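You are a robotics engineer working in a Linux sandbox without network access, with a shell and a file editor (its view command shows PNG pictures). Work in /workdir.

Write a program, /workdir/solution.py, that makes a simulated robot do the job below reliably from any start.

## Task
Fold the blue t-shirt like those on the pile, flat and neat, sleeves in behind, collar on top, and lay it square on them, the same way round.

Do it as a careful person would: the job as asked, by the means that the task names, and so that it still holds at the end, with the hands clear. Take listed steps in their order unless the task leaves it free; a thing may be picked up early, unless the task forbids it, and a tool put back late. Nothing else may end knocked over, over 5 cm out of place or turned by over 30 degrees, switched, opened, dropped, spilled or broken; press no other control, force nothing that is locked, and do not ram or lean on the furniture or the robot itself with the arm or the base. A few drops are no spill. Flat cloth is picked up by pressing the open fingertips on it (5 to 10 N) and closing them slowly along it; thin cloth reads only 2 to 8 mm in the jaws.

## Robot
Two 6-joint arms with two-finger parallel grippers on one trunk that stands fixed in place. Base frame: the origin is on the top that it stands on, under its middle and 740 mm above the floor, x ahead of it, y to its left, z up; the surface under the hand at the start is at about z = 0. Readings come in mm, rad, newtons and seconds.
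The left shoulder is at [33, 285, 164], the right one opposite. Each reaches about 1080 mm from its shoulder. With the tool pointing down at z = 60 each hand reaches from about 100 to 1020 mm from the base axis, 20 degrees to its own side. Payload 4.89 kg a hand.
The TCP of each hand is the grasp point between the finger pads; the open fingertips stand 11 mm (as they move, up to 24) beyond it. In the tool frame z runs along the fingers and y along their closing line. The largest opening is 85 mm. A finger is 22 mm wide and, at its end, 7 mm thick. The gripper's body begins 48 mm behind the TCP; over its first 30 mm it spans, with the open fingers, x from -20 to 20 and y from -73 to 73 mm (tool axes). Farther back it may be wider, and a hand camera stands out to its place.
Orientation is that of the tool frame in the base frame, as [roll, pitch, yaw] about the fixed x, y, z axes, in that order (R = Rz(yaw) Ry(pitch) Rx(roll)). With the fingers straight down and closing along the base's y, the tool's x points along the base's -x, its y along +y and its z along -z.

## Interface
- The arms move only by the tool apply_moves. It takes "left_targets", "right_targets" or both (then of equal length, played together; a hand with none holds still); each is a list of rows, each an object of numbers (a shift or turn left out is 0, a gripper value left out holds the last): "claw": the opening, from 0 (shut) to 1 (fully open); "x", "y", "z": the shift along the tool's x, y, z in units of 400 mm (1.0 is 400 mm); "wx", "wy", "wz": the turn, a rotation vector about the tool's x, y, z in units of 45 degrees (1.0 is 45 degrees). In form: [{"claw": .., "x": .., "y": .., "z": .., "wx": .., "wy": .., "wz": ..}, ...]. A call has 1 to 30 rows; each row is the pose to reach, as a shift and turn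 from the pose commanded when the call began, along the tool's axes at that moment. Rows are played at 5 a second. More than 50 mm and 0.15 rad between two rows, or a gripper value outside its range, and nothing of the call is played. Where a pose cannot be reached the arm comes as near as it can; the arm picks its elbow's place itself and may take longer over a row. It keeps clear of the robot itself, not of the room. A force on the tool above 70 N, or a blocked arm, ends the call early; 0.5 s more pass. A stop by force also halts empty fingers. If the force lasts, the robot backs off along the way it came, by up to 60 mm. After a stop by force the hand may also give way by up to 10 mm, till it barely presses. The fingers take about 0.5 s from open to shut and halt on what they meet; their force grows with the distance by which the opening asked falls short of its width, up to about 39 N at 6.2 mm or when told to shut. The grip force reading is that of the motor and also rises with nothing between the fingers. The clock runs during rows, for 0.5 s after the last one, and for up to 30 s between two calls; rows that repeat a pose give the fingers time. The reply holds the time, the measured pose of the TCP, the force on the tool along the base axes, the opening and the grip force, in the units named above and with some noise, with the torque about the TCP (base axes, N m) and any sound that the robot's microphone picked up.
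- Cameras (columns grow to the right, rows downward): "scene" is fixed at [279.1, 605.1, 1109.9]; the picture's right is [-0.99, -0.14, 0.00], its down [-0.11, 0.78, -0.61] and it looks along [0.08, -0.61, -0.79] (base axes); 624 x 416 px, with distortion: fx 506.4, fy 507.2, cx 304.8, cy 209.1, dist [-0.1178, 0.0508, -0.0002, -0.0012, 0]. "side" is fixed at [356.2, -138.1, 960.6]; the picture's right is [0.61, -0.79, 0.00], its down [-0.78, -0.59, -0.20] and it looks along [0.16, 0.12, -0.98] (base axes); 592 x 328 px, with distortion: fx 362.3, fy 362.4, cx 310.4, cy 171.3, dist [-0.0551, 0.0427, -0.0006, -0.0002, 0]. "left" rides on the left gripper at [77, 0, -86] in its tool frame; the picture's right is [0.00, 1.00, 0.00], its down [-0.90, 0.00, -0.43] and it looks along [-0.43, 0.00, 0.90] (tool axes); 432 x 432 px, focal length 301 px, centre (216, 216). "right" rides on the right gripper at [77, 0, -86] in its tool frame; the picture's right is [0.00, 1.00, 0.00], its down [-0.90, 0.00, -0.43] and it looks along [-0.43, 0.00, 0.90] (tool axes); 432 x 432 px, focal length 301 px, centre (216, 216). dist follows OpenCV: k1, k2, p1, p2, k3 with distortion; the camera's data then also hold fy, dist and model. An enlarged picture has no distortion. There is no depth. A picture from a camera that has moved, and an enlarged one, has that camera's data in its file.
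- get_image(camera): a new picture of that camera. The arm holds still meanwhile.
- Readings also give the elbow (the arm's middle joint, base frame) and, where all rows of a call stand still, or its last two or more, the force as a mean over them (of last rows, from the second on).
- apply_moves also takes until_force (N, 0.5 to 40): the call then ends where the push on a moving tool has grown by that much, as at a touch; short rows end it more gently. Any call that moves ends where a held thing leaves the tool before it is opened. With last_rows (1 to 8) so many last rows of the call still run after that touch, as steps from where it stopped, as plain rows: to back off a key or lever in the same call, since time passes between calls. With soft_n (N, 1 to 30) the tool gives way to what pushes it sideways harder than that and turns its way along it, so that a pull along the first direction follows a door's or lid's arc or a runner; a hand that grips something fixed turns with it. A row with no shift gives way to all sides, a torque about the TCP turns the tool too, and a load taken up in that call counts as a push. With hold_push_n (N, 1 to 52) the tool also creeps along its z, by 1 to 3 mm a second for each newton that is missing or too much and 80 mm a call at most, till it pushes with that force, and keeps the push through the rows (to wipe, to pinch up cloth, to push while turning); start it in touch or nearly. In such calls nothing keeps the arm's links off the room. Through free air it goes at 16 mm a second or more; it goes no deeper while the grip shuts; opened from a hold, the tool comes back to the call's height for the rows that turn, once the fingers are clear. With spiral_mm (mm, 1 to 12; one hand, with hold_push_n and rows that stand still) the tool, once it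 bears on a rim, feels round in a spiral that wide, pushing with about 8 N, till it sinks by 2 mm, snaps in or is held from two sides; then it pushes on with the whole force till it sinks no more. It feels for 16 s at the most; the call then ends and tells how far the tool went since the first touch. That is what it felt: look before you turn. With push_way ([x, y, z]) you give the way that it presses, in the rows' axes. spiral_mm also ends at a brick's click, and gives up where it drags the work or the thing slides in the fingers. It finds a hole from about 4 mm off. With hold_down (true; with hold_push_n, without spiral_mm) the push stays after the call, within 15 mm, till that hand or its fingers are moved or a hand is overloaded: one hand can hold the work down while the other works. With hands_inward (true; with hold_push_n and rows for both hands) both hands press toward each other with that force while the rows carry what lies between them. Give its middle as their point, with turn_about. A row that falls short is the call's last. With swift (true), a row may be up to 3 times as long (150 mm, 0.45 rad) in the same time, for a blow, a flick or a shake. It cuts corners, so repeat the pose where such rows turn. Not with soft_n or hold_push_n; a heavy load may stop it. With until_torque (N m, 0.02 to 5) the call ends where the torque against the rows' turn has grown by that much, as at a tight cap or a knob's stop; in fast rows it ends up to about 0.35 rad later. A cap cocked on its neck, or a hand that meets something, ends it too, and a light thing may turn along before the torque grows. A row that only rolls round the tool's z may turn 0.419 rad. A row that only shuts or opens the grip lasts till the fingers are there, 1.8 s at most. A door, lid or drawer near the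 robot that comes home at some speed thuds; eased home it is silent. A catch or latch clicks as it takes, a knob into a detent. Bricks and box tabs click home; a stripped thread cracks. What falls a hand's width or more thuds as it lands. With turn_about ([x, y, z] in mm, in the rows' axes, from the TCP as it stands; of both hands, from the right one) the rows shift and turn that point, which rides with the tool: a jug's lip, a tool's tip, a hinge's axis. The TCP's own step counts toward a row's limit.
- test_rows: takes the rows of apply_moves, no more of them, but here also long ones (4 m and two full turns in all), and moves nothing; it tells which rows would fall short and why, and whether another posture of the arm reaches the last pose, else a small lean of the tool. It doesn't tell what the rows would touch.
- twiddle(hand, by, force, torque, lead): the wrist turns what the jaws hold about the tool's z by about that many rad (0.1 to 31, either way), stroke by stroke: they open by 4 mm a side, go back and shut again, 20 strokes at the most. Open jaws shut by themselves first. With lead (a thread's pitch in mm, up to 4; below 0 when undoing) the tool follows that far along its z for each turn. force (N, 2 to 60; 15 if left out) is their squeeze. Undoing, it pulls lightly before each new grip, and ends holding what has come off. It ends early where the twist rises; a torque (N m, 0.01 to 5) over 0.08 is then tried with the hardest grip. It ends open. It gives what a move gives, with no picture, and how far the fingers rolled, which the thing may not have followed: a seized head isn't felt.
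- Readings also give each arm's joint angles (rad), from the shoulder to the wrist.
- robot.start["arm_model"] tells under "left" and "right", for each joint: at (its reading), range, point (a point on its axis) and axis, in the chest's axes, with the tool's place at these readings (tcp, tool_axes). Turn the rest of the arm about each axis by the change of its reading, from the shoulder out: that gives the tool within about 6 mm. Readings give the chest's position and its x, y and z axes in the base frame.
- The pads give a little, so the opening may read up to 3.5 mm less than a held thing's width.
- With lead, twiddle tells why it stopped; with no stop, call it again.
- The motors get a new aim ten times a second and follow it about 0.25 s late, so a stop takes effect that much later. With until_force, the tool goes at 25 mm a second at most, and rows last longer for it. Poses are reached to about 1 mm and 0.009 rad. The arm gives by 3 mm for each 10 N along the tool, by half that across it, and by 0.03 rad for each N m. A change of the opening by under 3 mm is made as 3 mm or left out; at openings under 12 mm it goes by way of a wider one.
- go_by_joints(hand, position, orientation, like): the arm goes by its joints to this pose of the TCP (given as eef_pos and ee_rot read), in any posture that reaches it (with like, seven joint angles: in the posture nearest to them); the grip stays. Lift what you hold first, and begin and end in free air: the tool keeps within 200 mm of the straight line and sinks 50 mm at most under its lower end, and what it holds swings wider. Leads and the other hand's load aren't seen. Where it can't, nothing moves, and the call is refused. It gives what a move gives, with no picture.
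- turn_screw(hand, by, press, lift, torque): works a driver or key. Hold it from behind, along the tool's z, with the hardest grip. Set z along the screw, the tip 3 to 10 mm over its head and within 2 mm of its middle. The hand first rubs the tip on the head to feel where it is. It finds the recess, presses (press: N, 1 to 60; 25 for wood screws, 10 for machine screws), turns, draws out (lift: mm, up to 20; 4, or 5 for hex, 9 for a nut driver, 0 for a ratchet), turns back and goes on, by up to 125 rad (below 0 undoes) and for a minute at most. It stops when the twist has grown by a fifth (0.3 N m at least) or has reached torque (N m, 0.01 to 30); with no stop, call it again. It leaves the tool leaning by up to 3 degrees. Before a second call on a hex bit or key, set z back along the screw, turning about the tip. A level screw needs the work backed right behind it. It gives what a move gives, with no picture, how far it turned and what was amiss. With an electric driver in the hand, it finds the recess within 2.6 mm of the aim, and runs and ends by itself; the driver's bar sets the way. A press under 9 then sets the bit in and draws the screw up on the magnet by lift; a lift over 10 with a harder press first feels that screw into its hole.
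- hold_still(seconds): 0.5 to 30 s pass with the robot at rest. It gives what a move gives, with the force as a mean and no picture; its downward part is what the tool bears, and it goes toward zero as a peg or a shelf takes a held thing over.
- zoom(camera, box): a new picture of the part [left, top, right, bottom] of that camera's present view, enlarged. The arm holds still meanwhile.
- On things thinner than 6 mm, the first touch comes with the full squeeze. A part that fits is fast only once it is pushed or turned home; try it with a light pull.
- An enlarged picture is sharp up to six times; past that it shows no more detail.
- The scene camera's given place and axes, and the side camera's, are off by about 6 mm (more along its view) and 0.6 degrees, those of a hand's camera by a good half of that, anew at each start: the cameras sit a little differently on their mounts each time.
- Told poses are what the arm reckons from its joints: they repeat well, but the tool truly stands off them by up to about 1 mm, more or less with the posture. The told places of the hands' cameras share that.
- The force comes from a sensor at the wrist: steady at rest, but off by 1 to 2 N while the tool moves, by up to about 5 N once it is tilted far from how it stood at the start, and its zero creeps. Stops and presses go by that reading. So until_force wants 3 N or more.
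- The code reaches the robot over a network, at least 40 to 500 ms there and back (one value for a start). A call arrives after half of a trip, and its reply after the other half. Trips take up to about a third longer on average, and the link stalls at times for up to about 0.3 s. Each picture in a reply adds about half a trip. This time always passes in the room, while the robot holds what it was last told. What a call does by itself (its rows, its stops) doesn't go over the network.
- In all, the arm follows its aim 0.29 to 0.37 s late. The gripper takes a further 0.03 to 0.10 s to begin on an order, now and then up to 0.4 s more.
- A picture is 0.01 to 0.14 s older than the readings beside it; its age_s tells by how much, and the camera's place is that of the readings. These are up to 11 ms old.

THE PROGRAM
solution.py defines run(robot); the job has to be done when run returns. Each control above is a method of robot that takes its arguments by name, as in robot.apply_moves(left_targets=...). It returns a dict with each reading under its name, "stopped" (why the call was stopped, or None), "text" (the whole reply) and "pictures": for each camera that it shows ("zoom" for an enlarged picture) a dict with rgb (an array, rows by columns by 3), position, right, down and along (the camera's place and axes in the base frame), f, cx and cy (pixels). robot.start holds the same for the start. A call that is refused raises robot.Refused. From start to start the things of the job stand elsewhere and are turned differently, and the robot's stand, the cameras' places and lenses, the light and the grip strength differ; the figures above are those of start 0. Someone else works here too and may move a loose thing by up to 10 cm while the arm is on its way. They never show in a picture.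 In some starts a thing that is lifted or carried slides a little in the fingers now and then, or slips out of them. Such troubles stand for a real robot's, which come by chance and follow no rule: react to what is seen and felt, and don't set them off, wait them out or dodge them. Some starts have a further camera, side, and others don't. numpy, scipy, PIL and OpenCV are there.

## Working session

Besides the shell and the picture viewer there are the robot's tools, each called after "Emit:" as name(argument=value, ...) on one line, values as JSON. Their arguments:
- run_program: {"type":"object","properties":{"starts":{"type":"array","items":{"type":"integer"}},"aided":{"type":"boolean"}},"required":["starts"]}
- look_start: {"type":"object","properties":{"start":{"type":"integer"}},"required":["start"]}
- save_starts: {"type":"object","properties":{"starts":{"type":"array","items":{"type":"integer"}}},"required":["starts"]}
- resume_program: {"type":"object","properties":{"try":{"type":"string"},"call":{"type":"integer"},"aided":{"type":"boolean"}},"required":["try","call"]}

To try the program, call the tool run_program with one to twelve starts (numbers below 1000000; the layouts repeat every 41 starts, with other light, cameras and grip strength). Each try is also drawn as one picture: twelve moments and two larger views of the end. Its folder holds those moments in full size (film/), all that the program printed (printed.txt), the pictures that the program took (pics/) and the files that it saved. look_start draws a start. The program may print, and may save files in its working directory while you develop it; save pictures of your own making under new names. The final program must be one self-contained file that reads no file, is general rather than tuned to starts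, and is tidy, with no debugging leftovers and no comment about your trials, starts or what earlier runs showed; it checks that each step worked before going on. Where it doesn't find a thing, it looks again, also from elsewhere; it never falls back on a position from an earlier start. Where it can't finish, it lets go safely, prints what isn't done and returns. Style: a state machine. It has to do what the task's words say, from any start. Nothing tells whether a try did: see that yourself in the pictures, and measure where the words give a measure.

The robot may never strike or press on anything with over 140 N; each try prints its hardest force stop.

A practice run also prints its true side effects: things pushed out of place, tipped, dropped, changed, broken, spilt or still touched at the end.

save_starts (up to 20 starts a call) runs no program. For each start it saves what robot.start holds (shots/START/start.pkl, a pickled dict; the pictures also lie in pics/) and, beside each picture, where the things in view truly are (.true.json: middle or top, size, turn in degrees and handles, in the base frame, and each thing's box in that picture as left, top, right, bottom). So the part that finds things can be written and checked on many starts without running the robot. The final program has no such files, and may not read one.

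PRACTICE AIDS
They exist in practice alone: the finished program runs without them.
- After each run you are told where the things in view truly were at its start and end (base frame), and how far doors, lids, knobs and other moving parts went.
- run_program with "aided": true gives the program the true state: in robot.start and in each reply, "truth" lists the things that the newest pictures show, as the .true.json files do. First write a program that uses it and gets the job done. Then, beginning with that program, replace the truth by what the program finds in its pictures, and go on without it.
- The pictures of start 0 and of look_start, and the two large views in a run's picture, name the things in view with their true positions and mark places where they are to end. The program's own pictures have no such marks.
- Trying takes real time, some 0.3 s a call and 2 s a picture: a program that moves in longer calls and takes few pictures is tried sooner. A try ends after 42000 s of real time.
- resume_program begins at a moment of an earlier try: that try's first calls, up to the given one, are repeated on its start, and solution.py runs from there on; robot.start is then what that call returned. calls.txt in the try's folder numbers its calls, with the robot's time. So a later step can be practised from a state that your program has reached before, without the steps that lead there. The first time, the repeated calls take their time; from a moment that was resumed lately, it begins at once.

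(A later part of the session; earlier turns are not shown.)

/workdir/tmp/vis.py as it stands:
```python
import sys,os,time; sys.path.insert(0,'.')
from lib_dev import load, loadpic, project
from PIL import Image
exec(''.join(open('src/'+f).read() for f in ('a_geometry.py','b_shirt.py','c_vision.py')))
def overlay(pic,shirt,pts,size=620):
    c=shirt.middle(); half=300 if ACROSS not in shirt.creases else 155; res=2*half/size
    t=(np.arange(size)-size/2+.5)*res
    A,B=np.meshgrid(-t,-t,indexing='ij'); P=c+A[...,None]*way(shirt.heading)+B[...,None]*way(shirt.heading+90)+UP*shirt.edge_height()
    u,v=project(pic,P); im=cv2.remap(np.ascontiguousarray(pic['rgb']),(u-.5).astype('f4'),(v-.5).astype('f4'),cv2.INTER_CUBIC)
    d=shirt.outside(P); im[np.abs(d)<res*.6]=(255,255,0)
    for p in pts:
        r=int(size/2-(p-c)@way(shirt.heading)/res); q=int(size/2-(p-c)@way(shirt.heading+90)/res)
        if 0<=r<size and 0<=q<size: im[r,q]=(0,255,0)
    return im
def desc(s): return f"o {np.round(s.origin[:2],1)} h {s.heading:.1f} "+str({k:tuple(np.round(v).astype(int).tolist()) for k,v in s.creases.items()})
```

```bash
cd /workdir && cat src/a_geometry.py src/b_shirt.py src/c_vision.py
```

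```text
"""Folds the blue t-shirt like those on the pile and lays it square on them.

Lengths are in mm, angles in degrees. A hand's pose is (x, y, z, roll, pitch, heading): the place
of its closed fingertips, and its turn from pointing down. The heading is the fingers' closing
line, and a positive pitch leans the hand's body that way. A stance is the poses of both hands,
a path is a row of stances.
"""
import itertools
import math
from dataclasses import dataclass, replace
from enum import Enum, auto

import cv2
import numpy as np
from scipy.linalg import block_diag
from scipy.ndimage import map_coordinates
from scipy.optimize import least_squares
from scipy.spatial.transform import Rotation

HANDS = ("left", "right")
UP = np.array([0., 0., 1.])
TOOL_DOWN = np.array([[0., 1., 0.], [1., 0., 0.], [0., 0., -1.]])
FULL_OPENING = 85.
FINGER_REACH = 24.
FINGER_THICKNESS = 7.
CAMERA_FROM_TIPS = np.array([77., 0., -110.])
CAMERA_TILT = 25.5
VIEW_HEADINGS = (90., 0., -90., 180.)


class Setback(Exception):
    """A step did not go as planned."""


# ---------------------------------------------------------------- geometry

def way(heading):
    """The level unit vector of a heading."""
    angle = np.radians(heading)
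    return np.stack([np.cos(angle), np.sin(angle), 0 * angle], -1)


def heading_of(vector):
    return math.degrees(math.atan2(vector[1], vector[0]))


def wrap(angle):
    return (angle + 180) % 360 - 180


def dot(a, b):
    return (a * b).sum(-1)


def length(vector):
    return np.sqrt(dot(vector, vector))


def unit(vector):
    return vector / length(vector)[..., None]


def turned(vector, angle):
    """The vector turned about the upright axis."""
    return vector[..., :1] * way(angle) + vector[..., 1:2] * way(angle + 90) + vector[..., 2:] * UP


def sample(keys, ticks):
    """Values between the keys, at fractional indices."""
    index = np.minimum(ticks.astype(int), len(keys) - 2)
    share = (ticks - index).reshape((-1,) + (1,) * (keys.ndim - 1))
    return keys[index] * (1 - share) + keys[index + 1] * share


def tool_axes(angles):
    turn = Rotation.from_euler("xyz", np.reshape(angles, (-1, 3)), degrees=True).as_matrix()
    return (turn @ TOOL_DOWN).reshape(np.shape(angles) + (3,))


def tool_frames(poses):
    """The TCP and the tool's axes at these poses."""
    axes = tool_axes(poses[..., 3:])
    return poses[..., :3] - FINGER_REACH * axes[..., 2], axes


def spread(poses, senses, opening):
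    """The poses in which the jaws stand open, with the inner fingertips at the given places.

    A sense is +1 where the heading points from the inner finger to the outer one, else -1.
    """
    axes = tool_axes(poses[..., 3:])
    drawn_back = FINGER_REACH - np.interp(opening, [0, 20, 40, 60, 85], [24, 23.7, 22, 18.5, 11])
    result = poses.copy()
    result[..., :3] += np.reshape(senses, (-1, 1)) * axes[..., 1] * opening / 2 + axes[..., 2] * drawn_back
    return result


def raised(poses, height):
    return poses + np.array([0, 0, height, 0, 0, 0])


def link_gaps(links_a, radii_a, links_b, radii_b):
    """Gaps between each capsule of one set and each of another; a set is (..., links, 2, 3)."""
    a0, b0 = links_a[..., :, None, 0, :], links_b[..., None, :, 0, :]
    da, db, apart = links_a[..., :, None, 1, :] - a0, links_b[..., None, :, 1, :] - b0, a0 - b0
    aa, bb, ab, ar, br = dot(da, da), dot(db, db), dot(da, db), dot(da, apart), dot(db, apart)
    s = np.clip((ab * br - ar * bb) / np.maximum(aa * bb - ab * ab, 1e-6), 0, 1)
    t = np.clip((ab * s + br) / bb, 0, 1)
    s = np.clip((ab * t - ar) / aa, 0, 1)
    gaps = length(apart + da * s[..., None] - db * t[..., None]) - np.reshape(radii_a, (-1, 1)) - radii_b
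    return gaps.reshape(gaps.shape[:-2] + (-1,))


# ---------------------------------------------------------------- the shirt's shape

# Half the outline of the flat shirt: u runs from the hem to the collar, v to the side.
PATTERN = np.array([(0, 0), (0, 166), (264, 166), (247, 205), (337, 261), (349, 252), (385, 193), (406, 153),
                    (425, 104), (440, 67), (452, 54), (440, 33), (435, 0)], float)
COLLAR_U = PATTERN[:, 0].max()
SHOULDER_U = 425.
PRINT_U = 304.
ACROSS = 0
USUAL_CREASES = {1: (95., 95.), -1: (95., 95.), ACROSS: (226., 226.)}


def pattern_field(border=300):
    """Signed distances to the flat outline on a 1 mm grid, and the grid's origin."""
    outline = np.vstack([PATTERN, PATTERN[::-1] * (1, -1)])
    origin = outline.min(0) - border
    inside = np.zeros((outline.max(0) + border - origin).astype(int), np.uint8)
    cv2.fillPoly(inside, [(outline - origin)[:, ::-1].astype(np.int32)], 1)
    field = [cv2.distanceTransform(mask, cv2.DIST_L2, cv2.DIST_MASK_PRECISE) for mask in (1 - inside, inside)]
    return cv2.GaussianBlur(field[0] - field[1] + inside, (0, 0), 1.), origin


PATTERN_FIELD, PATTERN_ORIGIN = pattern_field()


@dataclass(frozen=True)
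class Shirt:
    """A shirt's place, and the creases that cut its outline.

    Creases 1 and -1 are the side folds, as half widths at the hem and at the shoulder. Crease
    ACROSS is the fold below the chest, as its u on side -1 and on side 1.
    """
    origin: np.ndarray
    heading: float
    creases: dict
    top: float = 0.

    def at(self, u, v):
        return self.origin + u * way(self.heading) + v * way(self.heading + 90)

    def local(self, points):
        offset = points - self.origin
        return offset @ way(self.heading), offset @ way(self.heading + 90)

    def moved(self, change, pivot):
        """The shirt shifted by x and y and turned about the pivot."""
        x, y, turn = change
        return replace(self, origin=pivot + turned(self.origin - pivot, turn) + (x, y, 0), heading=self.heading + turn)

    def half_width(self, side, u):
        hem, shoulder = self.creases[side]
        return hem + (shoulder - hem) * u / SHOULDER_U

    def outside(self, points):
        """How far the points lie outside the outline; below 0 inside."""
        u, v = self.local(points)
        distance = map_coordinates(PATTERN_FIELD, [u - PATTERN_ORIGIN[0], v - PATTERN_ORIGIN[1]],
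                                   order=1, mode="nearest", output=float)
        for side in (1, -1):
            if side in self.creases:
                distance = np.maximum(distance, side * v - self.half_width(side, u))
        if ACROSS in self.creases:
            low, high = self.creases[ACROSS]
            distance = np.maximum(distance, (low + high) / 2 + (high - low) * v / (2 * USUAL_CREASES[1][0]) - u)
        return distance

    def middle(self):
        return self.at((np.mean(self.creases.get(ACROSS, 0.)) + COLLAR_U) / 2, 0)

    def box(self):
        """Middle, heading, length and width of a shirt that is folded all the way."""
        ends = (np.mean(self.creases[ACROSS]), COLLAR_U)
        spine = [self.at(u, (self.half_width(1, u) - self.half_width(-1, u)) / 2) for u in ends]
        width = sum(self.half_width(side, np.mean(ends)) for side in (1, -1))
        return np.mean(spine, 0), heading_of(spine[1] - spine[0]), ends[1] - ends[0], width

    def edge_height(self):
        return self.top - 10 if self.top else 2. + 3 * len(self.creases)


def shirt_folded(*creases, top=0.):
    return Shirt(np.zeros(3), 0., {crease: USUAL_CREASES[crease] for crease in creases}, top)


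PACKET = (1, -1, ACROSS)
STAGES = ((), (1,), (-1,), (1, -1), PACKET)


# ---------------------------------------------------------------- seeing

def grown(mask, pixels):
    size = 2 * pixels + 1
    return cv2.dilate(mask.astype(np.uint8), cv2.getStructuringElement(cv2.MORPH_ELLIPSE, (size, size))) > 0


def opened(mask, pixels):
    return grown(~grown(~mask, pixels), pixels)


def cast(position, rays, height):
    return position + rays * (height - position[2]) / rays[:, 2:]


class View:
    """One picture, sorted by colour into cloth, table and the rest.

    mount is how far the camera sits off its told place: a shift and a turn, in its own axes.
    """

    def __init__(self, picture, mount=np.zeros(6)):
        rgb = cv2.GaussianBlur(picture["rgb"].astype(np.float32), (0, 0), 0.8) + 4
        red, green, blue = np.log(rgb).transpose(2, 0, 1)
        tint = green - (red + blue) / 2
        self.blueness = blue - red
        self.brightness = rgb.mean(-1)
        self.cloth = opened((self.blueness > 0.15) & (tint < -0.12), 1)
        self.table = (self.blueness < -0.38) & (np.abs(tint) < 0.12)
        bluish = self.blueness > -0.08
        self.border = grown(bluish, 1) & grown(~bluish, 1) & grown(self.cloth, 3) & grown(self.table, 3)

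        rows, columns = self.cloth.shape
        pixels = np.stack(np.meshgrid(np.arange(columns), np.arange(rows)), -1).astype(np.float32) + 0.5
        lens = np.array([[picture["f"], 0, picture["cx"]], [0, picture.get("fy", picture["f"]), picture["cy"]], [0, 0, 1]])
        distortion = np.array(picture.get("dist", np.zeros(5)), float)
        slopes = cv2.undistortPoints(pixels.reshape(-1, 1, 2), lens, distortion).reshape(rows, columns, 2)
        self.sights = np.dstack([slopes, np.ones((rows, columns))])
        self.focal_length = picture["f"]
        self.told = np.array(picture["position"], float), np.array([picture[axis] for axis in ("right", "down", "along")], float)
        self.position, self.axes = self.camera(mount)

    def camera(self, mount):
        position, axes = self.told
        return position + mount[:3] @ axes, Rotation.from_rotvec(-mount[3:], degrees=True).as_matrix() @ axes

    def ground(self, mask, height=0.):
        """The points at this height that the masked pixels show."""
        rays = self.sights[mask] @ self.axes
        return cast(self.position, rays[rays[:, 2] < -0.25], height)

    def prints(self):
        """Masks of the white figures that are printed on cloth, the largest first."""
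        if not self.cloth.any():
            return []
        white = (self.brightness > 1.7 * np.median(self.brightness[self.cloth])) & (np.abs(self.blueness + 0.1) < 0.27)
        count, labels, stats, _ = cv2.connectedComponentsWithStats(white.astype(np.uint8))
        found = []
        for label in sorted(range(1, count), key=lambda k: -stats[k, cv2.CC_STAT_AREA])[:25]:
            mask = labels == label
            slant = -self.sights[mask].mean(0) @ self.axes[:, 2]
            area = mask.sum() * (self.position[2] / self.focal_length) ** 2 / max(slant, 0.25) ** 3
            if 1200 < area < 9000 and self.cloth[grown(mask, 4) & ~grown(mask, 2)].mean() > 0.65:
                found.append(mask)
        return found


class Chart:
    """What several views show of the table, on a coarse grid."""
    CELL = 8.
    X = np.arange(-500., 1150., CELL)
    Y = np.arange(-950., 950., CELL)

    def __init__(self, views, height=0., ignore=None):
        self.points = np.stack(np.meshgrid(self.X, self.Y, [0.], indexing="ij"), -1)[:, :, 0]
        self.cloth = np.zeros(self.points.shape[:2], np.float32)
        self.printed = self.cloth.copy()
        for view in views:
            white = np.logical_or.reduce(view.prints() + [np.zeros_like(view.cloth)])
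            total, cloth, table, printed = (self.count(view.ground(mask, height)) for mask in
                                            (np.ones_like(white), view.cloth | white, view.table, white))
            self.cloth += (cloth - table) / np.maximum(total, 1)
            self.printed += printed / np.maximum(total, 1)
        self.cloth, self.printed = np.clip(self.cloth, -1, 1), np.clip(self.printed, 0, 1)
        if ignore is not None:
            hidden = ignore.outside(self.points) < 35
            self.cloth[hidden], self.printed[hidden] = np.minimum(self.cloth[hidden], 0), 0

    def count(self, points):
        bins = [np.append(axis, axis[-1] + self.CELL) - self.CELL / 2 for axis in (self.X, self.Y)]
        return np.histogram2d(points[:, 0], points[:, 1], bins)[0]

    def search(self, shape, headings=range(0, 360, 5)):
        """The score of the best place for this shape, and the shirt at that place."""
        ticks = np.arange(-40, 41) * self.CELL
        patch = np.stack(np.meshgrid(ticks, ticks, [0.], indexing="ij"), -1)[:, :, 0]
        best = None
        for heading in headings:
            shirt = replace(shape, heading=heading)
            shirt = replace(shirt, origin=shirt.origin - shirt.middle())
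            scores = self.correlate(self.cloth - 0.15, shirt.outside(patch) < 0)
            if ACROSS in shape.creases:
                scores += 5 * self.correlate(self.printed, length(patch - shirt.at(PRINT_U, 0)) < 45)
            cell = np.unravel_index(scores.argmax(), scores.shape)
            if best is None or scores[cell] > best[0]:
                best = scores[cell], replace(shirt, origin=shirt.origin + self.points[cell])
        return best

    def shows(self, shirt):
        """Whether most of this shirt is seen where it is thought to be, with its print if that is on top."""
        inside = shirt.outside(self.points) < 0
        return np.maximum(self.cloth[inside], 0).mean() > 0.6 and (not shirt.top or self.printed[inside].sum() > 12)

    @staticmethod
    def correlate(chart, kernel):
        return cv2.filter2D(chart.astype(np.float32), -1, kernel.astype(np.float32), borderType=cv2.BORDER_CONSTANT)


def outline_points(shirt, views, ignore=None, within=150.):
    """The points of a cloth's border that the views show near this shirt."""
    points = np.vstack([view.ground(view.border, shirt.edge_height()) for view in views])
    distance = shirt.outside(points)
    keep = distance < within
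    if ignore is not None:
        other = ignore.outside(points)
        keep &= (other > 60) | (other > distance + 10)
    return points[keep]


def fit_shirt(shirt, points):
    """Moves a shirt and its creases till its outline lies on the points."""
    names = list(shirt.creases)
    middle = shirt.middle()

    def moved(change):
        creases = {name: tuple(shirt.creases[name] + change[3 + 2 * k:5 + 2 * k]) for k, name in enumerate(names)}
        return replace(shirt.moved(change[:3], middle), creases=creases)

    leeway = np.array([30., 30., 4.] + [6., 6.] * len(names))
    change = np.zeros(len(leeway))
    for scale in (14., 5.):
        change = least_squares(lambda c: np.append(moved(c).outside(points), 3 * c / leeway), change,
                               loss="cauchy", f_scale=scale, x_scale=leeway, max_nfev=30).x
    return moved(change)


def fit_mounts(shirt, views):
    """How the hands' cameras sit, from their views (hand, view) of the flat shirt; None if these disagree."""
    height, middle = shirt.edge_height(), shirt.middle()
    sights = []
    for _, view in views:
        border = view.sights[view.border]
        sights.append(border[np.abs(shirt.outside(cast(view.position, border @ view.axes, height))) < 35][::3])

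    def misfits(change):
        placed = shirt.moved(change[12:], middle)
        cameras = [view.camera(change[6 * k:6 * k + 6]) for k, view in views]
        return [placed.outside(cast(position, border @ axes, height)) for (position, axes), border in zip(cameras, sights)]

    leeway = np.array([4., 4., 4., 0.4, 0.4, 0.4] * 2 + [30., 30., 4.])
    change = np.zeros(len(leeway))
    for scale in (10., 2.):
        change = least_squares(lambda c: np.concatenate(misfits(c) + [2 * c / leeway]), change,
                               loss="soft_l1", f_scale=scale, x_scale=leeway, max_nfev=30).x
    if all(len(misfit) > 60 and np.median(np.abs(misfit)) < 2 for misfit in misfits(change)):
        return change[:12].reshape(2, 6)
    return None


def find_wall(views):
    """The table's edge that a wall stands behind, as its normal and distance; None if there is none."""
    points = []
    for view in views:
        across, down = np.abs(view.sights[..., 0]), view.sights[..., 1]
        clear = (down < 0.55) & ((down < 0.08) | (across < 0.26))
        pale = ~view.table & (np.abs(view.blueness + 0.08) < 0.27) & clear
        pale = grown(opened(pale, 4), 3)
        points.append(view.ground(view.table & grown(~view.table, 1) & pale & clear))
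    points = np.vstack(points)
    best = 40, None
    for heading in np.arange(-100., 100., 0.5):
        counts, steps = np.histogram(points @ way(heading), np.arange(350., 1300., 4.))
        counts = np.convolve(counts, np.ones(3), "same")
        if counts.max() > best[0]:
            best = counts.max(), (way(heading), steps[counts.argmax()] + 2)
    return best[1]


def print_height(views, near):
    """The height of the print near this point, from where the views' lines of sight cross."""
    normal, target = np.zeros((3, 3)), np.zeros(3)
    for view in views:
        masks = [mask for mask in view.prints() if length(view.ground(mask, near[2]).mean(0) - near) < 90]
        if not masks:
            return None
        ray = unit(view.ground(masks[0], near[2]).mean(0) - view.position)
        across = np.eye(3) - np.outer(ray, ray)
        normal, target = normal + across, target + across @ view.position
    return np.linalg.solve(normal, target)[2]
```

```bash
cd /workdir && cat src/d_planning.py src/e_body.py
```

```text
# ---------------------------------------------------------------- planning

class Arm:
    """One arm with its elbow up, as capsules, for many poses at once."""
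    # base, shoulder, upper arm, elbow, forearm, three wrist links, knuckles, camera, fingers
    RADII = np.array([62., 62, 50, 55, 40, 41, 41, 42, 30, 28, 14])
    WRIST, TOOL = 100., 242.

    def __init__(self, start, hand):
        model = start["arm_model"][hand]
        self.base, shoulder, _, elbow, wrist, mid_wrist, _ = np.array(model["point"]) + start["chest position"]
        self.side = -1. if hand == "left" else 1.
        normal = unit(shoulder - self.base)
        self.offsets = [(point - self.base) @ normal for point in (shoulder, elbow, mid_wrist)]
        self.upper, self.fore = (length(np.cross(link, normal)) for link in (elbow - shoulder, wrist - elbow))
        self.shortest = math.sqrt(self.upper ** 2 + self.fore ** 2
                                  + 2 * self.upper * self.fore * math.cos(model["range"][3][1]))
        self.twist_limit = model["range"][6][1]

    def solve(self, poses):
        """The capsules along a path of poses, and the margins to the arm's limits, the last joint's last."""
        tcp, axes = tool_frames(poses)
        x, y, z = axes[..., 0], axes[..., 1], axes[..., 2]
        out_shoulder, out_elbow, out_wrist = self.offsets
        flange = tcp - self.TOOL * z
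        level = (flange - self.base)[..., :2]
        bearing = np.arctan2(level[..., 1], level[..., 0]) - self.side * np.arcsin(np.minimum(out_wrist / length(level), 1))
        normal = self.side * way(np.degrees(bearing) + 90)
        bent = np.cross(z, normal) * self.side
        ahead = unit(bent)
        mid_wrist = flange - self.WRIST * ahead
        span = mid_wrist - self.base - out_wrist * normal
        reach = length(span)
        along = (reach ** 2 + self.upper ** 2 - self.fore ** 2) / (2 * reach)
        aside = np.sqrt(np.maximum(self.upper ** 2 - along ** 2, 0))
        knee = self.base + unit(span) * along[..., None] + np.cross(unit(span), normal) * self.side * aside[..., None]
        twist = np.unwrap(np.arctan2(dot(np.cross(ahead, x), z), -dot(ahead, x)), axis=-1)

        base = np.broadcast_to(self.base, tcp.shape)
        shoulder, elbow = base + out_shoulder * normal, knee + out_elbow * normal
        wrist = base + span + out_elbow * normal
        links = [(base - 110 * UP, base + 15 * UP), (base + 38 * normal, shoulder + 15 * normal),
                 (shoulder, knee + out_shoulder * normal), (elbow + 20 * normal, elbow + 140 * normal), (elbow, wrist),
                 (wrist - 20 * normal, mid_wrist), (mid_wrist - 20 * ahead, flange), (flange - 20 * z, tcp - 100 * z),
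                 (tcp - 72 * z - 40 * y, tcp - 72 * z + 40 * y), (tcp + 80 * x - 88 * z, tcp + 45 * x - 115 * z),
                 (tcp - 50 * z, tcp + 10 * z)]
        margins = [self.upper + self.fore - 8 - reach, reach - self.shortest, length(level) - out_wrist - 25,
                   (length(bent) - 0.4) * 200, (self.twist_limit - 0.03 - np.abs(twist)) * 200]
        return np.stack([np.stack(link, -2) for link in links], -3), np.stack(margins, -1)


@dataclass
class Plan:
    path: np.ndarray
    cost: float
    margin: float
    senses: np.ndarray = None


class Planner:
    """Bends wished-for paths till the arms can follow them, clear of each other and of the room."""
    POST = np.array([[[0., 0., 0.], [0., 0., 900.]]])
    PARKED = np.array([[330., 480., 330., 0., 0., 90.], [330., -480., 330., 0., 0., 90.]])
    SLACK = 10.
    SELF_GAP = 22.

    def __init__(self, start):
        self.arms = [Arm(start, hand) for hand in HANDS]
        self.wall = None
        self.pile = None

    def height_over_things(self, points):
        """The distance of the points from the table and from the pile."""
        if self.pile is None:
            return points[..., 2]
        aside, above = self.pile.outside(points), points[..., 2] - self.pile.top
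        from_pile = np.hypot(np.maximum(aside, 0), np.maximum(above, 0)) + np.minimum(np.maximum(aside, above), 0)
        return np.minimum(points[..., 2], from_pile)

    def margins(self, path, lowest=None, load=None):
        """All that must stay above 0, per stance. load is the length of cloth hanging from the hands."""
        radii, parts, arms = Arm.RADII, [], []
        for k, arm in enumerate(self.arms):
            links, limits = arm.solve(path[..., k, :])
            arms.append(links)
            parts += [limits,
                      link_gaps(links[..., 5:, :, :], radii[5:], links[..., :3, :, :], radii[:3]) - self.SELF_GAP,
                      link_gaps(links[..., 2:, :, :], radii[2:], self.POST, 22.) - 15,
                      self.height_over_things(links[..., 4:10, :, :]).min(-1) - radii[4:10]]
            if self.wall is not None:
                parts.append(self.wall[1] - (links[..., 3:, :, :] @ self.wall[0]).max(-1) - radii[3:] - 10)
        parts.append(link_gaps(arms[0], radii, arms[1], radii) - self.SELF_GAP)
        tips = path[..., :3]
        if lowest is not None:
            parts.append(self.height_over_things(tips) - lowest)
        if load is not None:
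            hooks = np.stack([tips[..., 0, :], tips.mean(-2), tips[..., 1, :]], -2)
            cloth = np.stack([hooks, hooks - load * UP], -2)
            for links in arms:
                parts.append(link_gaps(cloth, [0.] * 3, links[..., :3, :, :], radii[:3]))
            parts.append(link_gaps(cloth, [0.] * 3, self.POST, 22.) - 10)
        return np.concatenate(parts, -1)

    def bend(self, wished, give, sway=0., **limits):
        """The path nearest to the wished one that keeps all margins.

        give is the leeway of each number of the path, sway that of both hands together: shift and turn.
        """
        rows = len(wished)
        leeway = np.hstack([np.broadcast_to(give, wished.shape).reshape(rows, 12), np.broadcast_to(sway, (rows, 4))])
        free = np.flatnonzero(leeway.max(0))
        leeway = np.maximum(leeway[:, free], 1e-3)
        steps = np.diff(np.eye(rows), axis=0)
        stiffness = np.diag(leeway.ravel() ** -2.) + 8 * np.kron(steps.T @ steps, np.diag(leeway.max(0) ** -2.))

        def bent(changes):
            full = np.zeros(changes.shape[:-1] + (16,))
            full[..., free] = changes
            path = wished + full[..., :12].reshape(full.shape[:-1] + (2, 6))
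            middle = path[..., :3].mean(-2, keepdims=True)
            path[..., :3] = middle + full[..., None, 12:15] + turned(path[..., :3] - middle, full[..., 15:])
            path[..., 5] += full[..., 15:]
            return path

        def cost(changes, margins):
            return changes.ravel() @ stiffness @ changes.ravel() + (np.maximum(self.SLACK - margins, 0) ** 2).sum()

        changes = np.zeros(leeway.shape)
        margins = self.margins(wished, **limits)
        for _ in range(25):
            lack = np.maximum(self.SLACK - margins, 0)
            if not lack.any():
                break
            slopes = (self.margins(bent(changes + 0.2 * np.eye(len(free))[:, None]), **limits) - margins) / 0.2 * (lack > 0)
            curvature = stiffness + block_diag(*np.einsum("irk,jrk->rij", slopes, slopes))
            pull = np.einsum("irk,rk->ri", slopes, lack).ravel() - stiffness @ changes.ravel()
            trials = changes + np.linalg.solve(curvature, pull).reshape(changes.shape) * np.reshape([1, .5, .2, .05], (-1, 1, 1))
            before = cost(changes, margins)
            best = min(zip(trials, self.margins(bent(trials), **limits)), key=lambda trial: cost(*trial))
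            if cost(*best) < before:
                changes, margins = best
            if cost(changes, margins) > 0.99 * before:
                break
        return Plan(bent(changes), cost(changes, margins), margins.min())

    def route(self, start, goal):
        """A path through free air, direct or with one hand or both drawn back on the way."""
        goal = goal.copy()
        shares = np.linspace(0, 1, 24)
        for k, arm in enumerate(self.arms):
            ends = [np.append(goal[k, :5], start[k, 5] + wrap(goal[k, 5] - start[k, 5]) + turn) for turn in (0, -360, 360)]
            goal[k] = max(ends, key=lambda end: min(arm.solve(sample(np.array([start[k], end]), shares))[1][-1, -1], 0))
        lowest = min(45., self.height_over_things(np.array([start, goal])[..., :3]).min() - self.SLACK)
        allowed = np.minimum(self.margins(np.array([start]), lowest), self.margins(np.array([goal]), lowest)).clip(None, 0) - 1
        for aside in ([], [0], [1], [0, 1]):
            middle = (start + goal) / 2
            middle[:, 2] += np.minimum(0.3 * length(goal[:, :2] - start[:, :2]), np.maximum(260 - middle[:, 2], 0))
            middle[aside, :5] = self.PARKED[aside, :5]
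            legs = np.abs(np.diff([start, middle, goal], axis=0))
            count = int(max(length(legs[..., :3]).max() / 45, legs[..., 3:].max() / 9, 2)) + 1
            wished = sample(np.array([start, middle, goal]), np.linspace(0, 2, 2 * count + 1))
            give = np.tile([120., 120., 80., 20., 20., 30.], (len(wished), 2, 1))
            give[[0, -1]] = 0
            path = self.bend(wished, give, lowest=lowest).path
            if (self.margins(sample(path, np.linspace(0, len(path) - 1, 2 * len(path) - 1)), lowest) >= allowed).all():
                return path
        raise Setback("no free way for the arms")

    def viewpoint(self, point, height, present, hands=(0, 1), headings=VIEW_HEADINGS, leeway=15.):
        """A stance with one hand's camera looking straight down from over the point, and that hand."""
        options = []
        for k, heading in itertools.product(hands, headings):
            wished, give = self.PARKED.copy(), np.tile([80., 80., 60., 20., 20., 30.], (2, 1))
            angles = np.array([CAMERA_TILT, 0., heading])
            camera = point + height * UP - 0.11 * height * way(heading + 90)
            wished[k] = np.append(camera - tool_axes(angles) @ CAMERA_FROM_TIPS, angles)
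            give[k] = leeway, leeway, 15, 3, 3, 15
            plan = self.bend(wished[None], give, lowest=60.)
            effort = length(point - self.arms[k].base) / 200 + abs(wrap(heading - present[k, 5])) / 120
            options.append((plan.cost + effort, plan, k))
        _, plan, k = min(options, key=lambda option: option[0])
        if plan.margin < 0:
            raise Setback("no place to look from")
        return plan.path[0], k

    def handling(self, tracks, give, sway=0., **limits):
        """The best way for the two hands to follow two tracks, each with its heading toward the cloth's edge."""
        plans = []
        for order, senses in itertools.product(([0, 1], [1, 0]), itertools.product((1, -1), repeat=2)):
            wished, senses = tracks[:, order].copy(), np.array(senses)
            wished[..., 4] *= senses
            wished[..., 5] += 90 - 90 * senses
            lack = np.maximum(self.SLACK - self.margins(wished, **limits), 0)
            plans.append(((lack ** 2).sum(), wished, senses))
        best = None
        for tried, (_, wished, senses) in enumerate(sorted(plans, key=lambda plan: plan[0])):
            if tried >= 4 and best.margin >= 0:
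                break
            plan = replace(self.bend(wished, give, sway, **limits), senses=senses)
            if best is None or (plan.margin < 0, plan.cost) < (best.margin < 0, best.cost):
                best = plan
        return best


# ---------------------------------------------------------------- moving

class Body:
    """The robot, moved by paths of stances."""
    ROWS_PER_CALL = 24
    TURN_PER_ROW = 0.125
    EMPTY_BELOW = 1.2

    def __init__(self, robot):
        self.robot = robot
        self.reading = robot.start
        self.mounts = {}

    def read(self, name):
        return np.array([self.reading[f"{hand}_{name}"] for hand in HANDS], float)

    def frames(self):
        return self.read("eef_pos"), Rotation.from_euler("xyz", self.read("ee_rot")).as_matrix()

    def stance(self):
        tcp, axes = self.frames()
        angles = Rotation.from_matrix(axes @ TOOL_DOWN.T).as_euler("xyz", degrees=True)
        return np.hstack([tcp + FINGER_REACH * axes[..., 2], angles])

    def holding(self):
        return self.read("opening") > self.EMPTY_BELOW

    def look(self, camera):
        return View(self.robot.get_image(camera=camera)["pictures"][camera], self.mounts.get(camera, np.zeros(6)))

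    def play(self, path, openings, step=45., **options):
        """Moves through the stances, with one opening for each of them or one for all."""
        start = self.stance()
        start[:, 5] = path[0, :, 5] + wrap(start[:, 5] - path[0, :, 5])
        keys = np.concatenate([[start], path])
        tcp, axes = tool_frames(keys)
        shifts = length(np.diff(tcp, axis=0)).max(1)
        turns = np.arccos(np.minimum(((axes[1:] * axes[:-1]).sum((-2, -1)) - 1) / 2, 1)).max(1)
        counts = np.ceil(np.maximum(shifts / step, turns / self.TURN_PER_ROW) + 1e-6).astype(int)
        stances = sample(keys, np.concatenate([k + np.arange(1, n + 1) / n for k, n in enumerate(counts)]))
        openings = np.repeat(np.broadcast_to(openings, len(path)), counts)
        for rows in np.array_split(np.arange(len(stances)), math.ceil(len(stances) / self.ROWS_PER_CALL)):
            self.call(stances[rows], openings[rows], options)

    def call(self, stances, openings, options):
        (tcp, axes), (goal_tcp, goal_axes) = self.frames(), tool_frames(stances)
        targets = {}
        for k, hand in enumerate(HANDS):
            shifts = (goal_tcp[:, k] - tcp[k]) @ axes[k] / 400
            turns = Rotation.from_matrix(axes[k].T @ goal_axes[:, k]).as_rotvec() / (math.pi / 4)
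            rows = np.column_stack([shifts, turns, np.clip(openings / FULL_OPENING, 0, 1)])
            targets[f"{hand}_targets"] = [dict(zip(("x", "y", "z", "wx", "wy", "wz", "claw"), row)) for row in rows.tolist()]
        try:
            self.reading = self.robot.apply_moves(**targets, **options)
        except self.robot.Refused as refusal:
            raise Setback(f"a move was refused: {refusal}") from refusal
        if self.reading["stopped"]:
            raise Setback(f"a move was stopped: {self.reading['stopped']}")
        if length(self.read("eef_pos") - goal_tcp[-1]).max() > (30 if "hold_push_n" in options else 15):
            raise Setback("a move fell short")

    def pinch(self, grips, senses, opening, drop, push):
        """Presses the open fingertips on the cloth and sweeps the outer ones up to the inner ones.

        The hands lean so that the outer fingertips stay lower than the inner ones by drop.
        """
        def jaws(inner, width):
            leaning = inner.copy()
            leaning[:, 4] += senses * (jaw_lean(width, drop) - jaw_lean(0, drop))
            return spread(leaning, senses, width)

        self.play(np.array([jaws(raised(grips, 5 + drop), opening)]), opening, step=22.)
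        self.play(np.array([self.stance()] * 3), opening, hold_push_n=push)
        pressed = grips.copy()
        pressed[:, :3] += (self.stance() - jaws(grips, opening))[:, :3]
        rows = np.arange(1, math.ceil((opening - 5) / 5.5) + 2)
        widths = np.maximum(opening - 5.5 * rows, 5)
        orders = np.clip(opening - 5.5 * (rows - 1.3), 0, opening)
        self.play(np.array([jaws(pressed, width) for width in widths]), np.where(orders < 12, 0, orders), hold_push_n=push)

    def release(self, opened_stance, opening, rows):
        """Opens the jaws over so many rows, on the way to a stance."""
        start, held = self.stance(), self.read("opening").mean()
        start[:, 5] = opened_stance[:, 5] + wrap(start[:, 5] - opened_stance[:, 5])
        ticks = np.arange(1, rows + 3)
        orders = held + (opening - held) * np.clip((ticks - 1.3) / rows, 0, 1)
        self.play(sample(np.array([start, opened_stance]), np.minimum(ticks / rows, 1)), np.where(orders < 12, 0, orders))


def jaw_lean(opening, drop):
    """The lean that sets the outer fingertip lower than the inner one by drop."""
    return math.degrees(math.asin(min(drop / (opening + FINGER_THICKNESS), 0.24)))
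```

```bash
cd /workdir && cat src/f_job.py src/y_variant.py src/z_hooks.py; cat tmp/stages.py
```

```text
# ---------------------------------------------------------------- the ways of the cloth

HOVER = 70.
FOLD_LEAN = 38.
SWEEP_LEAN = 8.
SIDE_GRIPS = ((326., 224., 14.), (22., 136., 5.))     # u, v, and how far short of its mirror image it is laid
CROSS_FOLD_TAKES = 36.
GRIP_FROM_CREASE = 17.


@dataclass
class Handling:
    """A wished-for way of both hands: a stance over the cloth, those that hold it, and three that leave it."""
    tracks: np.ndarray
    give: np.ndarray
    pinch_opening: float
    pinch_drop: float
    release_opening: float
    release_rows: int
    sway: np.ndarray = 0.
    load: float = None


def poses_at(points, heading, pitch=0.):
    points, heading, pitch = np.broadcast_arrays(points, np.asarray(heading)[..., None], np.asarray(pitch)[..., None])
    return np.concatenate([points, 0 * pitch[..., :1], pitch[..., :1], heading[..., :1]], -1)


def with_approach(held, opening, let_go, drawn_off):
    """Puts the stance over the cloth before a held path, and those that leave the cloth after it."""
    over = raised(spread(held[0], [1, 1], opening), HOVER)
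    return np.concatenate([[over], held, [let_go, drawn_off, raised(drawn_off, HOVER)]])


def fold_over(grips, ends, heading, sweep):
    """Takes the cloth at the grips and lays it over to the ends; heading points to the edge that is taken.

    As the jaws open they come upright, and the outer fingers sweep the curled edge out flat.
    """
    opening = 34.
    span = length(ends - grips)[:, None]
    angles = np.linspace(0, math.pi, int(span.max() / 25) + 8)[:, None, None]
    points = grips + 3 * UP + (ends - grips - 3 * UP) * (1 - np.cos(angles)) / 2 + 0.375 * span * np.sin(angles) * UP
    held = poses_at(points, heading, -FOLD_LEAN * angles[..., 0] / math.pi)
    let_go = spread(poses_at(ends + 4 * UP + 6 * way(heading), heading, -SWEEP_LEAN), [-1, -1], opening)
    if VARIANT["release"] == 0:
        let_go = spread(held[-1], [1, 1], 36.)
    drawn_off = let_go - np.append(sweep * way(heading), [0, 0, 0])
    tracks = with_approach(held, opening, let_go, drawn_off)
    give = np.tile([0., 0., 0., 9., 6., 4.], (len(tracks), 2, 1))
    give[:2, :, 4] = 0
    give[-3:-1, :, 4] = 2
    give[-1, :, :3] = 15
    return Handling(tracks, give, opening, 0., opening, 5)


def side_fold(shirt, side, half_width):
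    grips = np.array([shirt.at(u, side * v) for u, v, _ in SIDE_GRIPS])
    ends = np.array([shirt.at(u, side * (2 * half_width - v + short)) for u, v, short in SIDE_GRIPS])
    return fold_over(grips, ends + np.outer([14. + 6 * len(shirt.creases), 12.], UP), shirt.heading + 90 * side, 60.)


def cross_fold(shirt, top_length):
    grip_u = 403.
    end_u = 2 * (COLLAR_U - top_length) - grip_u - CROSS_FOLD_TAKES
    half = np.mean([shirt.half_width(side, grip_u) for side in (1, -1)]) - GRIP_FROM_CREASE
    grips, ends = (np.array([shirt.at(u, (shirt.half_width(1, u) - shirt.half_width(-1, u)) / 2 + side * half)
                             for side in (1, -1)]) for u in (grip_u, end_u))
    return fold_over(grips, ends + 22 * UP, heading_of(grips[0] - ends[0]), 60.)


def stacking(packet, edge, pile):
    """Takes the folded shirt by its collar end, hangs it over the pile and lays it down, folded end first."""
    middle, heading, size, width = packet.box()
    pile_middle, pile_heading, _, _ = pile.box()
    ahead, goal_ahead = way(heading), way(pile_heading)
    inner = (edge - middle) @ ahead - 39
    hang = inner + size / 2
    grips = middle + inner * ahead + np.outer([1, -1], way(heading + 90)) * (width / 2 - GRIP_FROM_CREASE)

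    start = grips.mean(0)
    quarter = np.linspace(0, math.pi / 2, 8)[:, None]
    lift = start - 60 * ahead * (1 - np.cos(quarter)) + (3 + hang * np.sin(quarter)) * UP
    foot = pile_middle - size / 2 * goal_ahead + pile.top * UP
    high = pile.top + hang + 35
    turn = wrap(pile_heading - heading)
    stops = np.array([lift[-1], lift[-1] * (1, 1, 0) + high * UP, pile_middle + high * UP, foot * (1, 1, 0) + high * UP])
    count = int(max(length(stops[2] - stops[1]) / 40, abs(turn) / 7, 2)) + 1
    ticks = np.concatenate([[1 / 3, 2 / 3], np.linspace(1, 2, count + 1), [2 + 1 / 3, 2 + 2 / 3, 3]])
    quarter = np.linspace(0, math.pi / 2, 12)[:, None]
    lay = (foot + hang * goal_ahead * (0.25 * (1 - np.cos(quarter)) + 0.75 * np.sin(quarter))
           + (14 + (hang - 19) * (0.75 * np.cos(quarter) + 0.25 * (1 - np.sin(quarter)))) * UP)

    centres = np.vstack([lift, sample(stops, ticks), lay])
    turns = turn * np.concatenate([np.zeros(len(lift)), np.clip(ticks - 1, 0, 1), np.ones(len(lay))])
    pitches = np.full(len(centres), jaw_lean(0, 6.))
    pitches[-len(lay):] = np.linspace(pitches[0], 0, len(lay))
    points = centres[:, None] + turned(grips - start, turns[:, None])
    held = poses_at(points, (heading + turns)[:, None], pitches[:, None])
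    let_go = spread(held[-1], [1, 1], 60.)
    tracks = with_approach(held, 46., let_go, raised(let_go, 25.))

    give = np.tile([0., 0., 0., 9., 14., 4.], (len(tracks), 2, 1))
    give[:2, :, 4] = 0
    give[-6:-2, :, 4] = 4
    sway = np.zeros((len(tracks), 4))
    sway[1 + len(lift):-3 - len(lay)] = 50, 50, 8, 15
    sway[-4 - len(lay):-5] = 5, 5, 0, 1
    return Handling(tracks, give, 46., 6., 60., 3, sway, hang)


# ---------------------------------------------------------------- the job

class State(Enum):
    SURVEY = auto()
    CALIBRATE = auto()
    MEASURE_PILE = auto()
    INSPECT = auto()
    FOLD_SIDE = auto()
    FOLD_ACROSS = auto()
    STACK = auto()
    VERIFY = auto()
    RECOVER = auto()
    DONE = auto()


class Job:
    LOOKOUTS = [((400., 250.), (400., -250.)), ((300., 420.), (260., -160.)), ((300., 120.), (300., -520.))]
    MOST_SETBACKS = 6
    MOST_HANDLINGS = 10

    def __init__(self, robot):
        self.body = Body(robot)
        self.planner = Planner(robot.start)
        self.fixed_cameras = [name for name in robot.start["pictures"] if name not in HANDS]
        self.planner.wall = find_wall([View(robot.start["pictures"][hand]) for hand in HANDS])
        self.shirt = self.pile = self.edges = None
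        self.setbacks = self.handlings = 0
        self.undone = "the shirt and the pile have not been found"

    def run(self, state=State.SURVEY):
        steps = {State.SURVEY: self.survey, State.CALIBRATE: self.calibrate, State.MEASURE_PILE: self.measure_pile,
                 State.INSPECT: self.inspect, State.FOLD_SIDE: self.fold_side, State.FOLD_ACROSS: self.fold_across,
                 State.STACK: self.stack, State.VERIFY: self.verify, State.RECOVER: self.recover}
        while state is not State.DONE:
            try:
                state = steps[state]()
            except Setback as setback:
                print(f"{state.name}: {setback}")
                self.setbacks += 1
                state = State.RECOVER if self.setbacks <= self.MOST_SETBACKS + 1 else State.DONE
        print(f"Not done: {self.undone}." if self.undone else "The shirt lies folded on the pile.")

    # states

    def survey(self):
        """Finds the pile and the shirt roughly, from more places if need be."""
        views = []
        for spots in self.LOOKOUTS:
            wished = np.array([[(*spot, 420., CAMERA_TILT, 0., 90.) for spot in spots]])
            self.travel(self.planner.bend(wished, np.array([60., 60., 30., 8., 8., 30.])).path[0])
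            views += [self.body.look(camera) for camera in (*HANDS, *self.fixed_cameras)]
            chart = Chart(views, 55.)
            pile = chart.search(shirt_folded(*PACKET, top=60.))[1]
            if chart.shows(pile):
                chart = Chart(views, ignore=pile)
                shirt = max(self.candidates(chart), key=lambda found: found[0])[1]
                if chart.shows(shirt):
                    self.shirt, self.pile = shirt, pile
                    return State.MEASURE_PILE if self.body.mounts or self.handlings or self.setbacks > 1 else State.CALIBRATE
        raise Setback("the shirt or the pile is not in sight")

    def calibrate(self):
        """Learns how the hands' cameras sit, from two views of the flat shirt with each."""
        views = []
        for k, arm in enumerate(self.planner.arms):
            point = self.shirt.middle() + 80 * way(heading_of(arm.base - self.shirt.middle()))
            headings = VIEW_HEADINGS
            for height in (480., 330.):
                stance, _ = self.planner.viewpoint(point, height, self.body.stance(), [k], headings, 50.)
                self.travel(stance)
                views.append((k, self.body.look(HANDS[k])))
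                headings = [heading for heading in VIEW_HEADINGS if abs(wrap(heading - stance[k, 5])) > 70]
        mounts = fit_mounts(self.shirt, views)
        if mounts is None:
            raise Setback("the views of the shirt disagree")
        self.body.mounts = dict(zip(HANDS, mounts))
        return State.MEASURE_PILE

    def measure_pile(self):
        """Takes the pile's height from two views, then its outline."""
        middle = self.pile.middle()
        stance, k = self.planner.viewpoint(middle, 400., self.body.stance())
        aside = stance.copy()
        aside[k, :3] += 110 * min((way(stance[k, 5] + turn) for turn in (0, 180)), key=lambda v: length(middle + v - (400, 0, 0)))
        views = []
        for goal in (self.planner.bend(aside[None], np.array([30., 30., 15., 2., 2., 2.])).path[0], stance):
            self.travel(goal)
            views.append(self.body.look(HANDS[k]))
        top = print_height(views, self.pile.at(PRINT_U, 0) + self.pile.top * UP)
        if top is None or not 10 < top < 200:
            self.pile = None
            raise Setback("the pile is not where it was seen")
        self.pile = replace(self.pile, top=top)
        self.locate_pile(views[-1])
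        return State.INSPECT

    def inspect(self):
        """Looks at the shirt from above, and chooses the next step by the folds that it has."""
        height = 380. if ACROSS in self.shirt.creases else 520.
        for _ in range(3):
            expected = self.shirt.middle()
            view = self.look_down(expected, height)
            chart = Chart([view], ignore=self.pile)
            shirt = max(self.candidates(chart), key=lambda found: found[0])[1]
            if not chart.shows(shirt):
                self.pile = None
                raise Setback("the shirt is not where it was seen")
            self.shirt = fit_shirt(shirt, outline_points(shirt, [view], self.pile))
            if length(self.shirt.middle() - expected) < 60:
                break
        self.edges = outline_points(self.shirt, [view], self.pile)
        if ACROSS in self.shirt.creases:
            self.undone = "the folded shirt is not on the pile"
            return State.STACK
        self.undone = "the shirt is not folded"
        return State.FOLD_ACROSS if len(self.shirt.creases) == 2 else State.FOLD_SIDE

    def fold_side(self):
        """Folds one side and its sleeve in, the one farther from the robot first."""
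        side = max((side for side in (1, -1) if side not in self.shirt.creases),
                   key=lambda side: length(self.shirt.at(200, 100 * side)))
        self.handle(side_fold(self.shirt, side, self.pile.box()[3] / 2 + 1))
        return State.INSPECT

    def fold_across(self):
        """Folds the shoulders over onto the hem, which brings the collar on top."""
        top_length = self.pile.box()[2] - 2
        if self.handle(cross_fold(self.shirt, top_length)):
            self.shirt = replace(shirt_folded(*PACKET), heading=self.shirt.heading + 180,
                                 origin=self.shirt.at(2 * (COLLAR_U - top_length) - 25, 0))
        return State.INSPECT

    def stack(self):
        self.locate_pile(self.look_down(self.pile.middle(), 400.))
        u, v = self.shirt.local(self.edges)
        grip_v = self.shirt.box()[3] / 2 - GRIP_FROM_CREASE
        edge = np.mean([np.percentile(u[(np.abs(v - side * grip_v) < 15) & (u > COLLAR_U - 70)], 80) for side in (1, -1)])
        if not self.handle(stacking(self.shirt, self.shirt.at(edge, 0), self.pile)):
            return State.INSPECT
        self.planner.pile = replace(self.pile, top=self.pile.top + 30)
        self.undone = "the shirt on the pile has not been checked"
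        return State.VERIFY

    def verify(self):
        view = self.look_down(self.pile.middle(), 420.)
        stack = replace(self.pile, top=self.pile.top + 18)
        misfit = stack.outside(outline_points(stack, [view]))
        self.undone = None if np.percentile(misfit, 99) < 25 else "the shirt does not lie square on the pile"
        return State.DONE

    def recover(self):
        """Lets go, backs off upward, and starts again from what is seen."""
        stance = self.body.stance()
        self.body.play(np.array([stance] * 3), 50.)
        self.body.play(np.array([raised(stance, max(150 - stance[:, 2].min(), 0))]), 50.)
        if self.setbacks > self.MOST_SETBACKS:
            return State.DONE
        return State.SURVEY if self.pile is None or self.planner.pile is None else State.INSPECT

    # looking

    def candidates(self, chart):
        """The best match of each stage of folding; once the shirt is known, about the way round that it lay."""
        if self.shirt is None:
            return [chart.search(shirt_folded())]
        found = []
        for stage in STAGES:
            heading = self.shirt.heading + 180 * ((ACROSS in stage) != (ACROSS in self.shirt.creases))
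            found.append(chart.search(shirt_folded(*stage), heading + np.arange(-36, 37, 3)))
        return found

    def locate_pile(self, view):
        chart = Chart([view], self.pile.edge_height(), ignore=self.shirt)
        pile = chart.search(shirt_folded(*PACKET, top=self.pile.top), self.pile.heading + np.arange(-45, 46, 3))[1]
        if not chart.shows(pile):
            self.pile = None
            raise Setback("the pile is not where it was seen")
        self.pile = self.planner.pile = fit_shirt(pile, outline_points(pile, [view], within=25.))

    def look_down(self, point, height):
        stance, k = self.planner.viewpoint(point, height, self.body.stance())
        self.travel(stance)
        return self.body.look(HANDS[k])

    def shirt_has_moved(self):
        """Compares the shirt's outline, as the hands see it from close by, with where it should be."""
        points = outline_points(self.shirt, [self.body.look(hand) for hand in HANDS], self.pile, within=110.)
        return len(points) < 50 or np.percentile(np.abs(self.shirt.outside(points)), 70) > 13

    # moving

    def travel(self, goal, opening=FULL_OPENING):
        self.body.play(self.planner.route(self.body.stance(), goal)[1:], opening, step=48.)

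    def handle(self, handling):
        """Pinches the cloth, moves it and lets go. Tells whether it did, or found the shirt moved."""
        self.handlings += 1
        if self.handlings > self.MOST_HANDLINGS:
            self.setbacks = self.MOST_SETBACKS
            raise Setback("the cloth does not follow")
        plan = self.planner.handling(handling.tracks, handling.give, handling.sway, load=handling.load)
        if plan.margin < -10:
            self.setbacks = self.MOST_SETBACKS
            raise Setback("the arms cannot reach")
        over, held, leave = plan.path[0], plan.path[1:-3], plan.path[-3:]
        self.travel(over, handling.pinch_opening)
        if self.shirt_has_moved():
            return False
        self.body.pinch(held[0], plan.senses, handling.pinch_opening, handling.pinch_drop, 7.)
        for part in (held[1:3], held[3:-2], held[-2:]):
            if not self.body.holding().all():
                raise Setback("a hand holds no cloth")
            self.body.play(part, 0.)
        self.body.release(leave[0], handling.release_opening, handling.release_rows)
        self.body.play(leave[1:2], handling.release_opening, step=14.)
        self.body.play(leave[2:], handling.release_opening)
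        return True


def run(robot):
    Job(robot).run()
def choose(key): return dict(release=int(key % 3 != 0))


# ================================================================ development hooks
import time
_T0 = time.time()
_N = [0]
np.set_printoptions(precision=1, suppress=True, linewidth=200)
def _desc(s):
    if s is None: return None
    out = f"o {s.origin[:2]} h {wrap(s.heading):.1f} " + str({k: tuple(np.round(v).astype(int).tolist()) for k, v in s.creases.items()})
    if ACROSS in s.creases:
        m, h, l, w = s.box(); out += f" box {m[:2]} {h:.1f} {l:.0f}x{w:.0f} top {s.top:.1f}"
    return out
def _truth(rep, piles=False):
    tr = rep.get("truth")
    if not tr: return
    for t in (tr["things"] if isinstance(tr, dict) and "things" in tr else tr):
        if t.get("name") == "blue t-shirt":
            print("      TRUTH", {k: np.array(t[k]).astype(int).tolist() for k in ("corners", "top_z", "neck") if k in t})
        elif piles: print("      TRUTH", t.get("centre"), t.get("yaw"))
_call, _look = Body.call, Body.look
def call(self, stances, openings, options):
    _N[0] += 1
    try: _call(self, stances, openings, options)
    finally:
        err = self.read("eef_pos") - tool_frames(stances)[0][-1]; st = self.stance()
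        print(f"  [{_N[0]}] t={self.reading['t']} w={time.time()-_T0:.0f} n={len(stances)} {'P' if options else ''} L{st[0].round().astype(int)} R{st[1].round().astype(int)} err {err[0]}{err[1]} open {self.read('opening')} Fz {self.read('ft_force')[:, 2]}", flush=True)
        extra = [l for l in self.reading["text"].splitlines() if l.split(":")[0] not in self.reading and l.strip()]
        if extra: print("      TEXT", [l[:200] for l in extra[:3]])
def look(self, camera):
    _N[0] += 1
    rep = self.robot.get_image(camera=camera); self.last_image = rep
    print(f"  [{_N[0]}] look {camera} w={time.time()-_T0:.0f}", flush=True)
    return View(rep["pictures"][camera], self.mounts.get(camera, np.zeros(6)))
Body.call, Body.look = call, look
def _wrap(name):
    f = getattr(Job, name)
    def g(self):
        print(f"== {name}", flush=True)
        state = f(self)
        if name in ("survey", "measure_pile", "stack"): print("   pile", _desc(self.pile))
        if name in ("survey", "inspect"): print("   shirt", _desc(self.shirt))
        if name == "calibrate": print("   mounts", {h: np.round(m, 2).tolist() for h, m in self.body.mounts.items()})
        if name == "inspect": print("   misfit", np.percentile(self.shirt.outside(self.edges), [0.5, 5, 50, 95, 99.5]))
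        if name in ("inspect", "verify", "measure_pile"): _truth(self.body.last_image, name != "inspect")
        return state
    setattr(Job, name, g)
for _n in "survey calibrate measure_pile inspect fold_side fold_across stack verify recover".split(): _wrap(_n)
_handling = Planner.handling
def handling(self, *a, **k):
    p = _handling(self, *a, **k); print(f"   plan cost {p.cost:.0f} margin {p.margin:.0f} senses {p.senses}"); return p
Planner.handling = handling
_points = outline_points
def outline_points(shirt, views, ignore=None, within=150.):
    p = _points(shirt, views, ignore, within)
    if len(views) == 2 and len(p): print("   close-up", len(p), np.percentile(shirt.outside(p), [5, 30, 50, 70, 95]))
    return p
VARIANT = {}
_run = run
def run(robot):
    key = int(round(robot.start["left_eef_pos"][0] * 10))
    VARIANT.update(choose(key)); print("VARIANT", VARIANT)
    _run(robot)
"""stages.py run_glob...: top views of the inspections and the end, one row a try"""
import sys,glob,re,json
ARGS=sys.argv[1:]
exec(open('tmp/vis.py').read())
def pictures(run):
    files=[f for f in sorted(glob.glob(run+'/pics/*.png')) if '/000_' not in f]
    txt=open(run+'/printed.txt').read().splitlines()
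    out=[];k=0;state=None;last=None
    for l in txt:
        if l.startswith('== '): state=l[3:]
        if re.match(r'\s+\[\d+\] look',l):
            if k<len(files): out.append([state,files[k],None]); k+=1
        m=re.match(r'\s+(shirt|pile) o \[(.*?)\] h (\S+) (\{.*?\})',l)
        if m and out:
            top=float(l.split('top ')[1]) if 'top ' in l else 0.
            out[-1][2]=Shirt(np.append(np.array(m[2].split(),float),0),float(m[3]),eval(m[4]),top)
    return out
def ortho(pic,c,heading,half,z,size):
    res=2*half/size; t=(np.arange(size)-size/2+.5)*res
    A,B=np.meshgrid(-t,-t,indexing='ij'); P=c*[1,1,0]+A[...,None]*way(heading)+B[...,None]*way(heading+90)+UP*z
    u,v=project(pic,P); im=cv2.remap(np.ascontiguousarray(pic['rgb']),(u-.5).astype('f4'),(v-.5).astype('f4'),cv2.INTER_CUBIC)
    return (255*(im/255.)**.75).astype(np.uint8),P,res
if __name__=='__main__':
    rows=[];S=440
    for run in sorted(r for a in ARGS for r in glob.glob('runs/'+a)):
        L=pictures(run); tiles=[]
        pile=[s for st,f,s in L if s is not None and s.top][-1]
        for st,f,s in L:
            if st=='inspect' and s is not None and s.creases:
                im,P,res=ortho(loadpic(f),s.middle(),s.heading,150 if ACROSS in s.creases else 260,s.edge_height(),S)
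            elif st=='verify':
                s=pile; im,P,res=ortho(loadpic(f),s.middle(),s.heading,150,78,S)
            else: continue
            im[(np.abs(s.outside(P))<res*.5)&((np.indices((S,S)).sum(0)//4)%2==0)]=(255,255,0)
            cv2.putText(im,run[5:]+' '+f.split('/')[-1][:3],(4,14),0,.45,(255,255,255),1); tiles.append(im)
        tiles=tiles[-4:]; rows.append(np.hstack(tiles+[np.zeros((S,S,3),np.uint8)]*(4-len(tiles))))
    Image.fromarray(np.vstack(rows)).save('tmp/m1.png')
```

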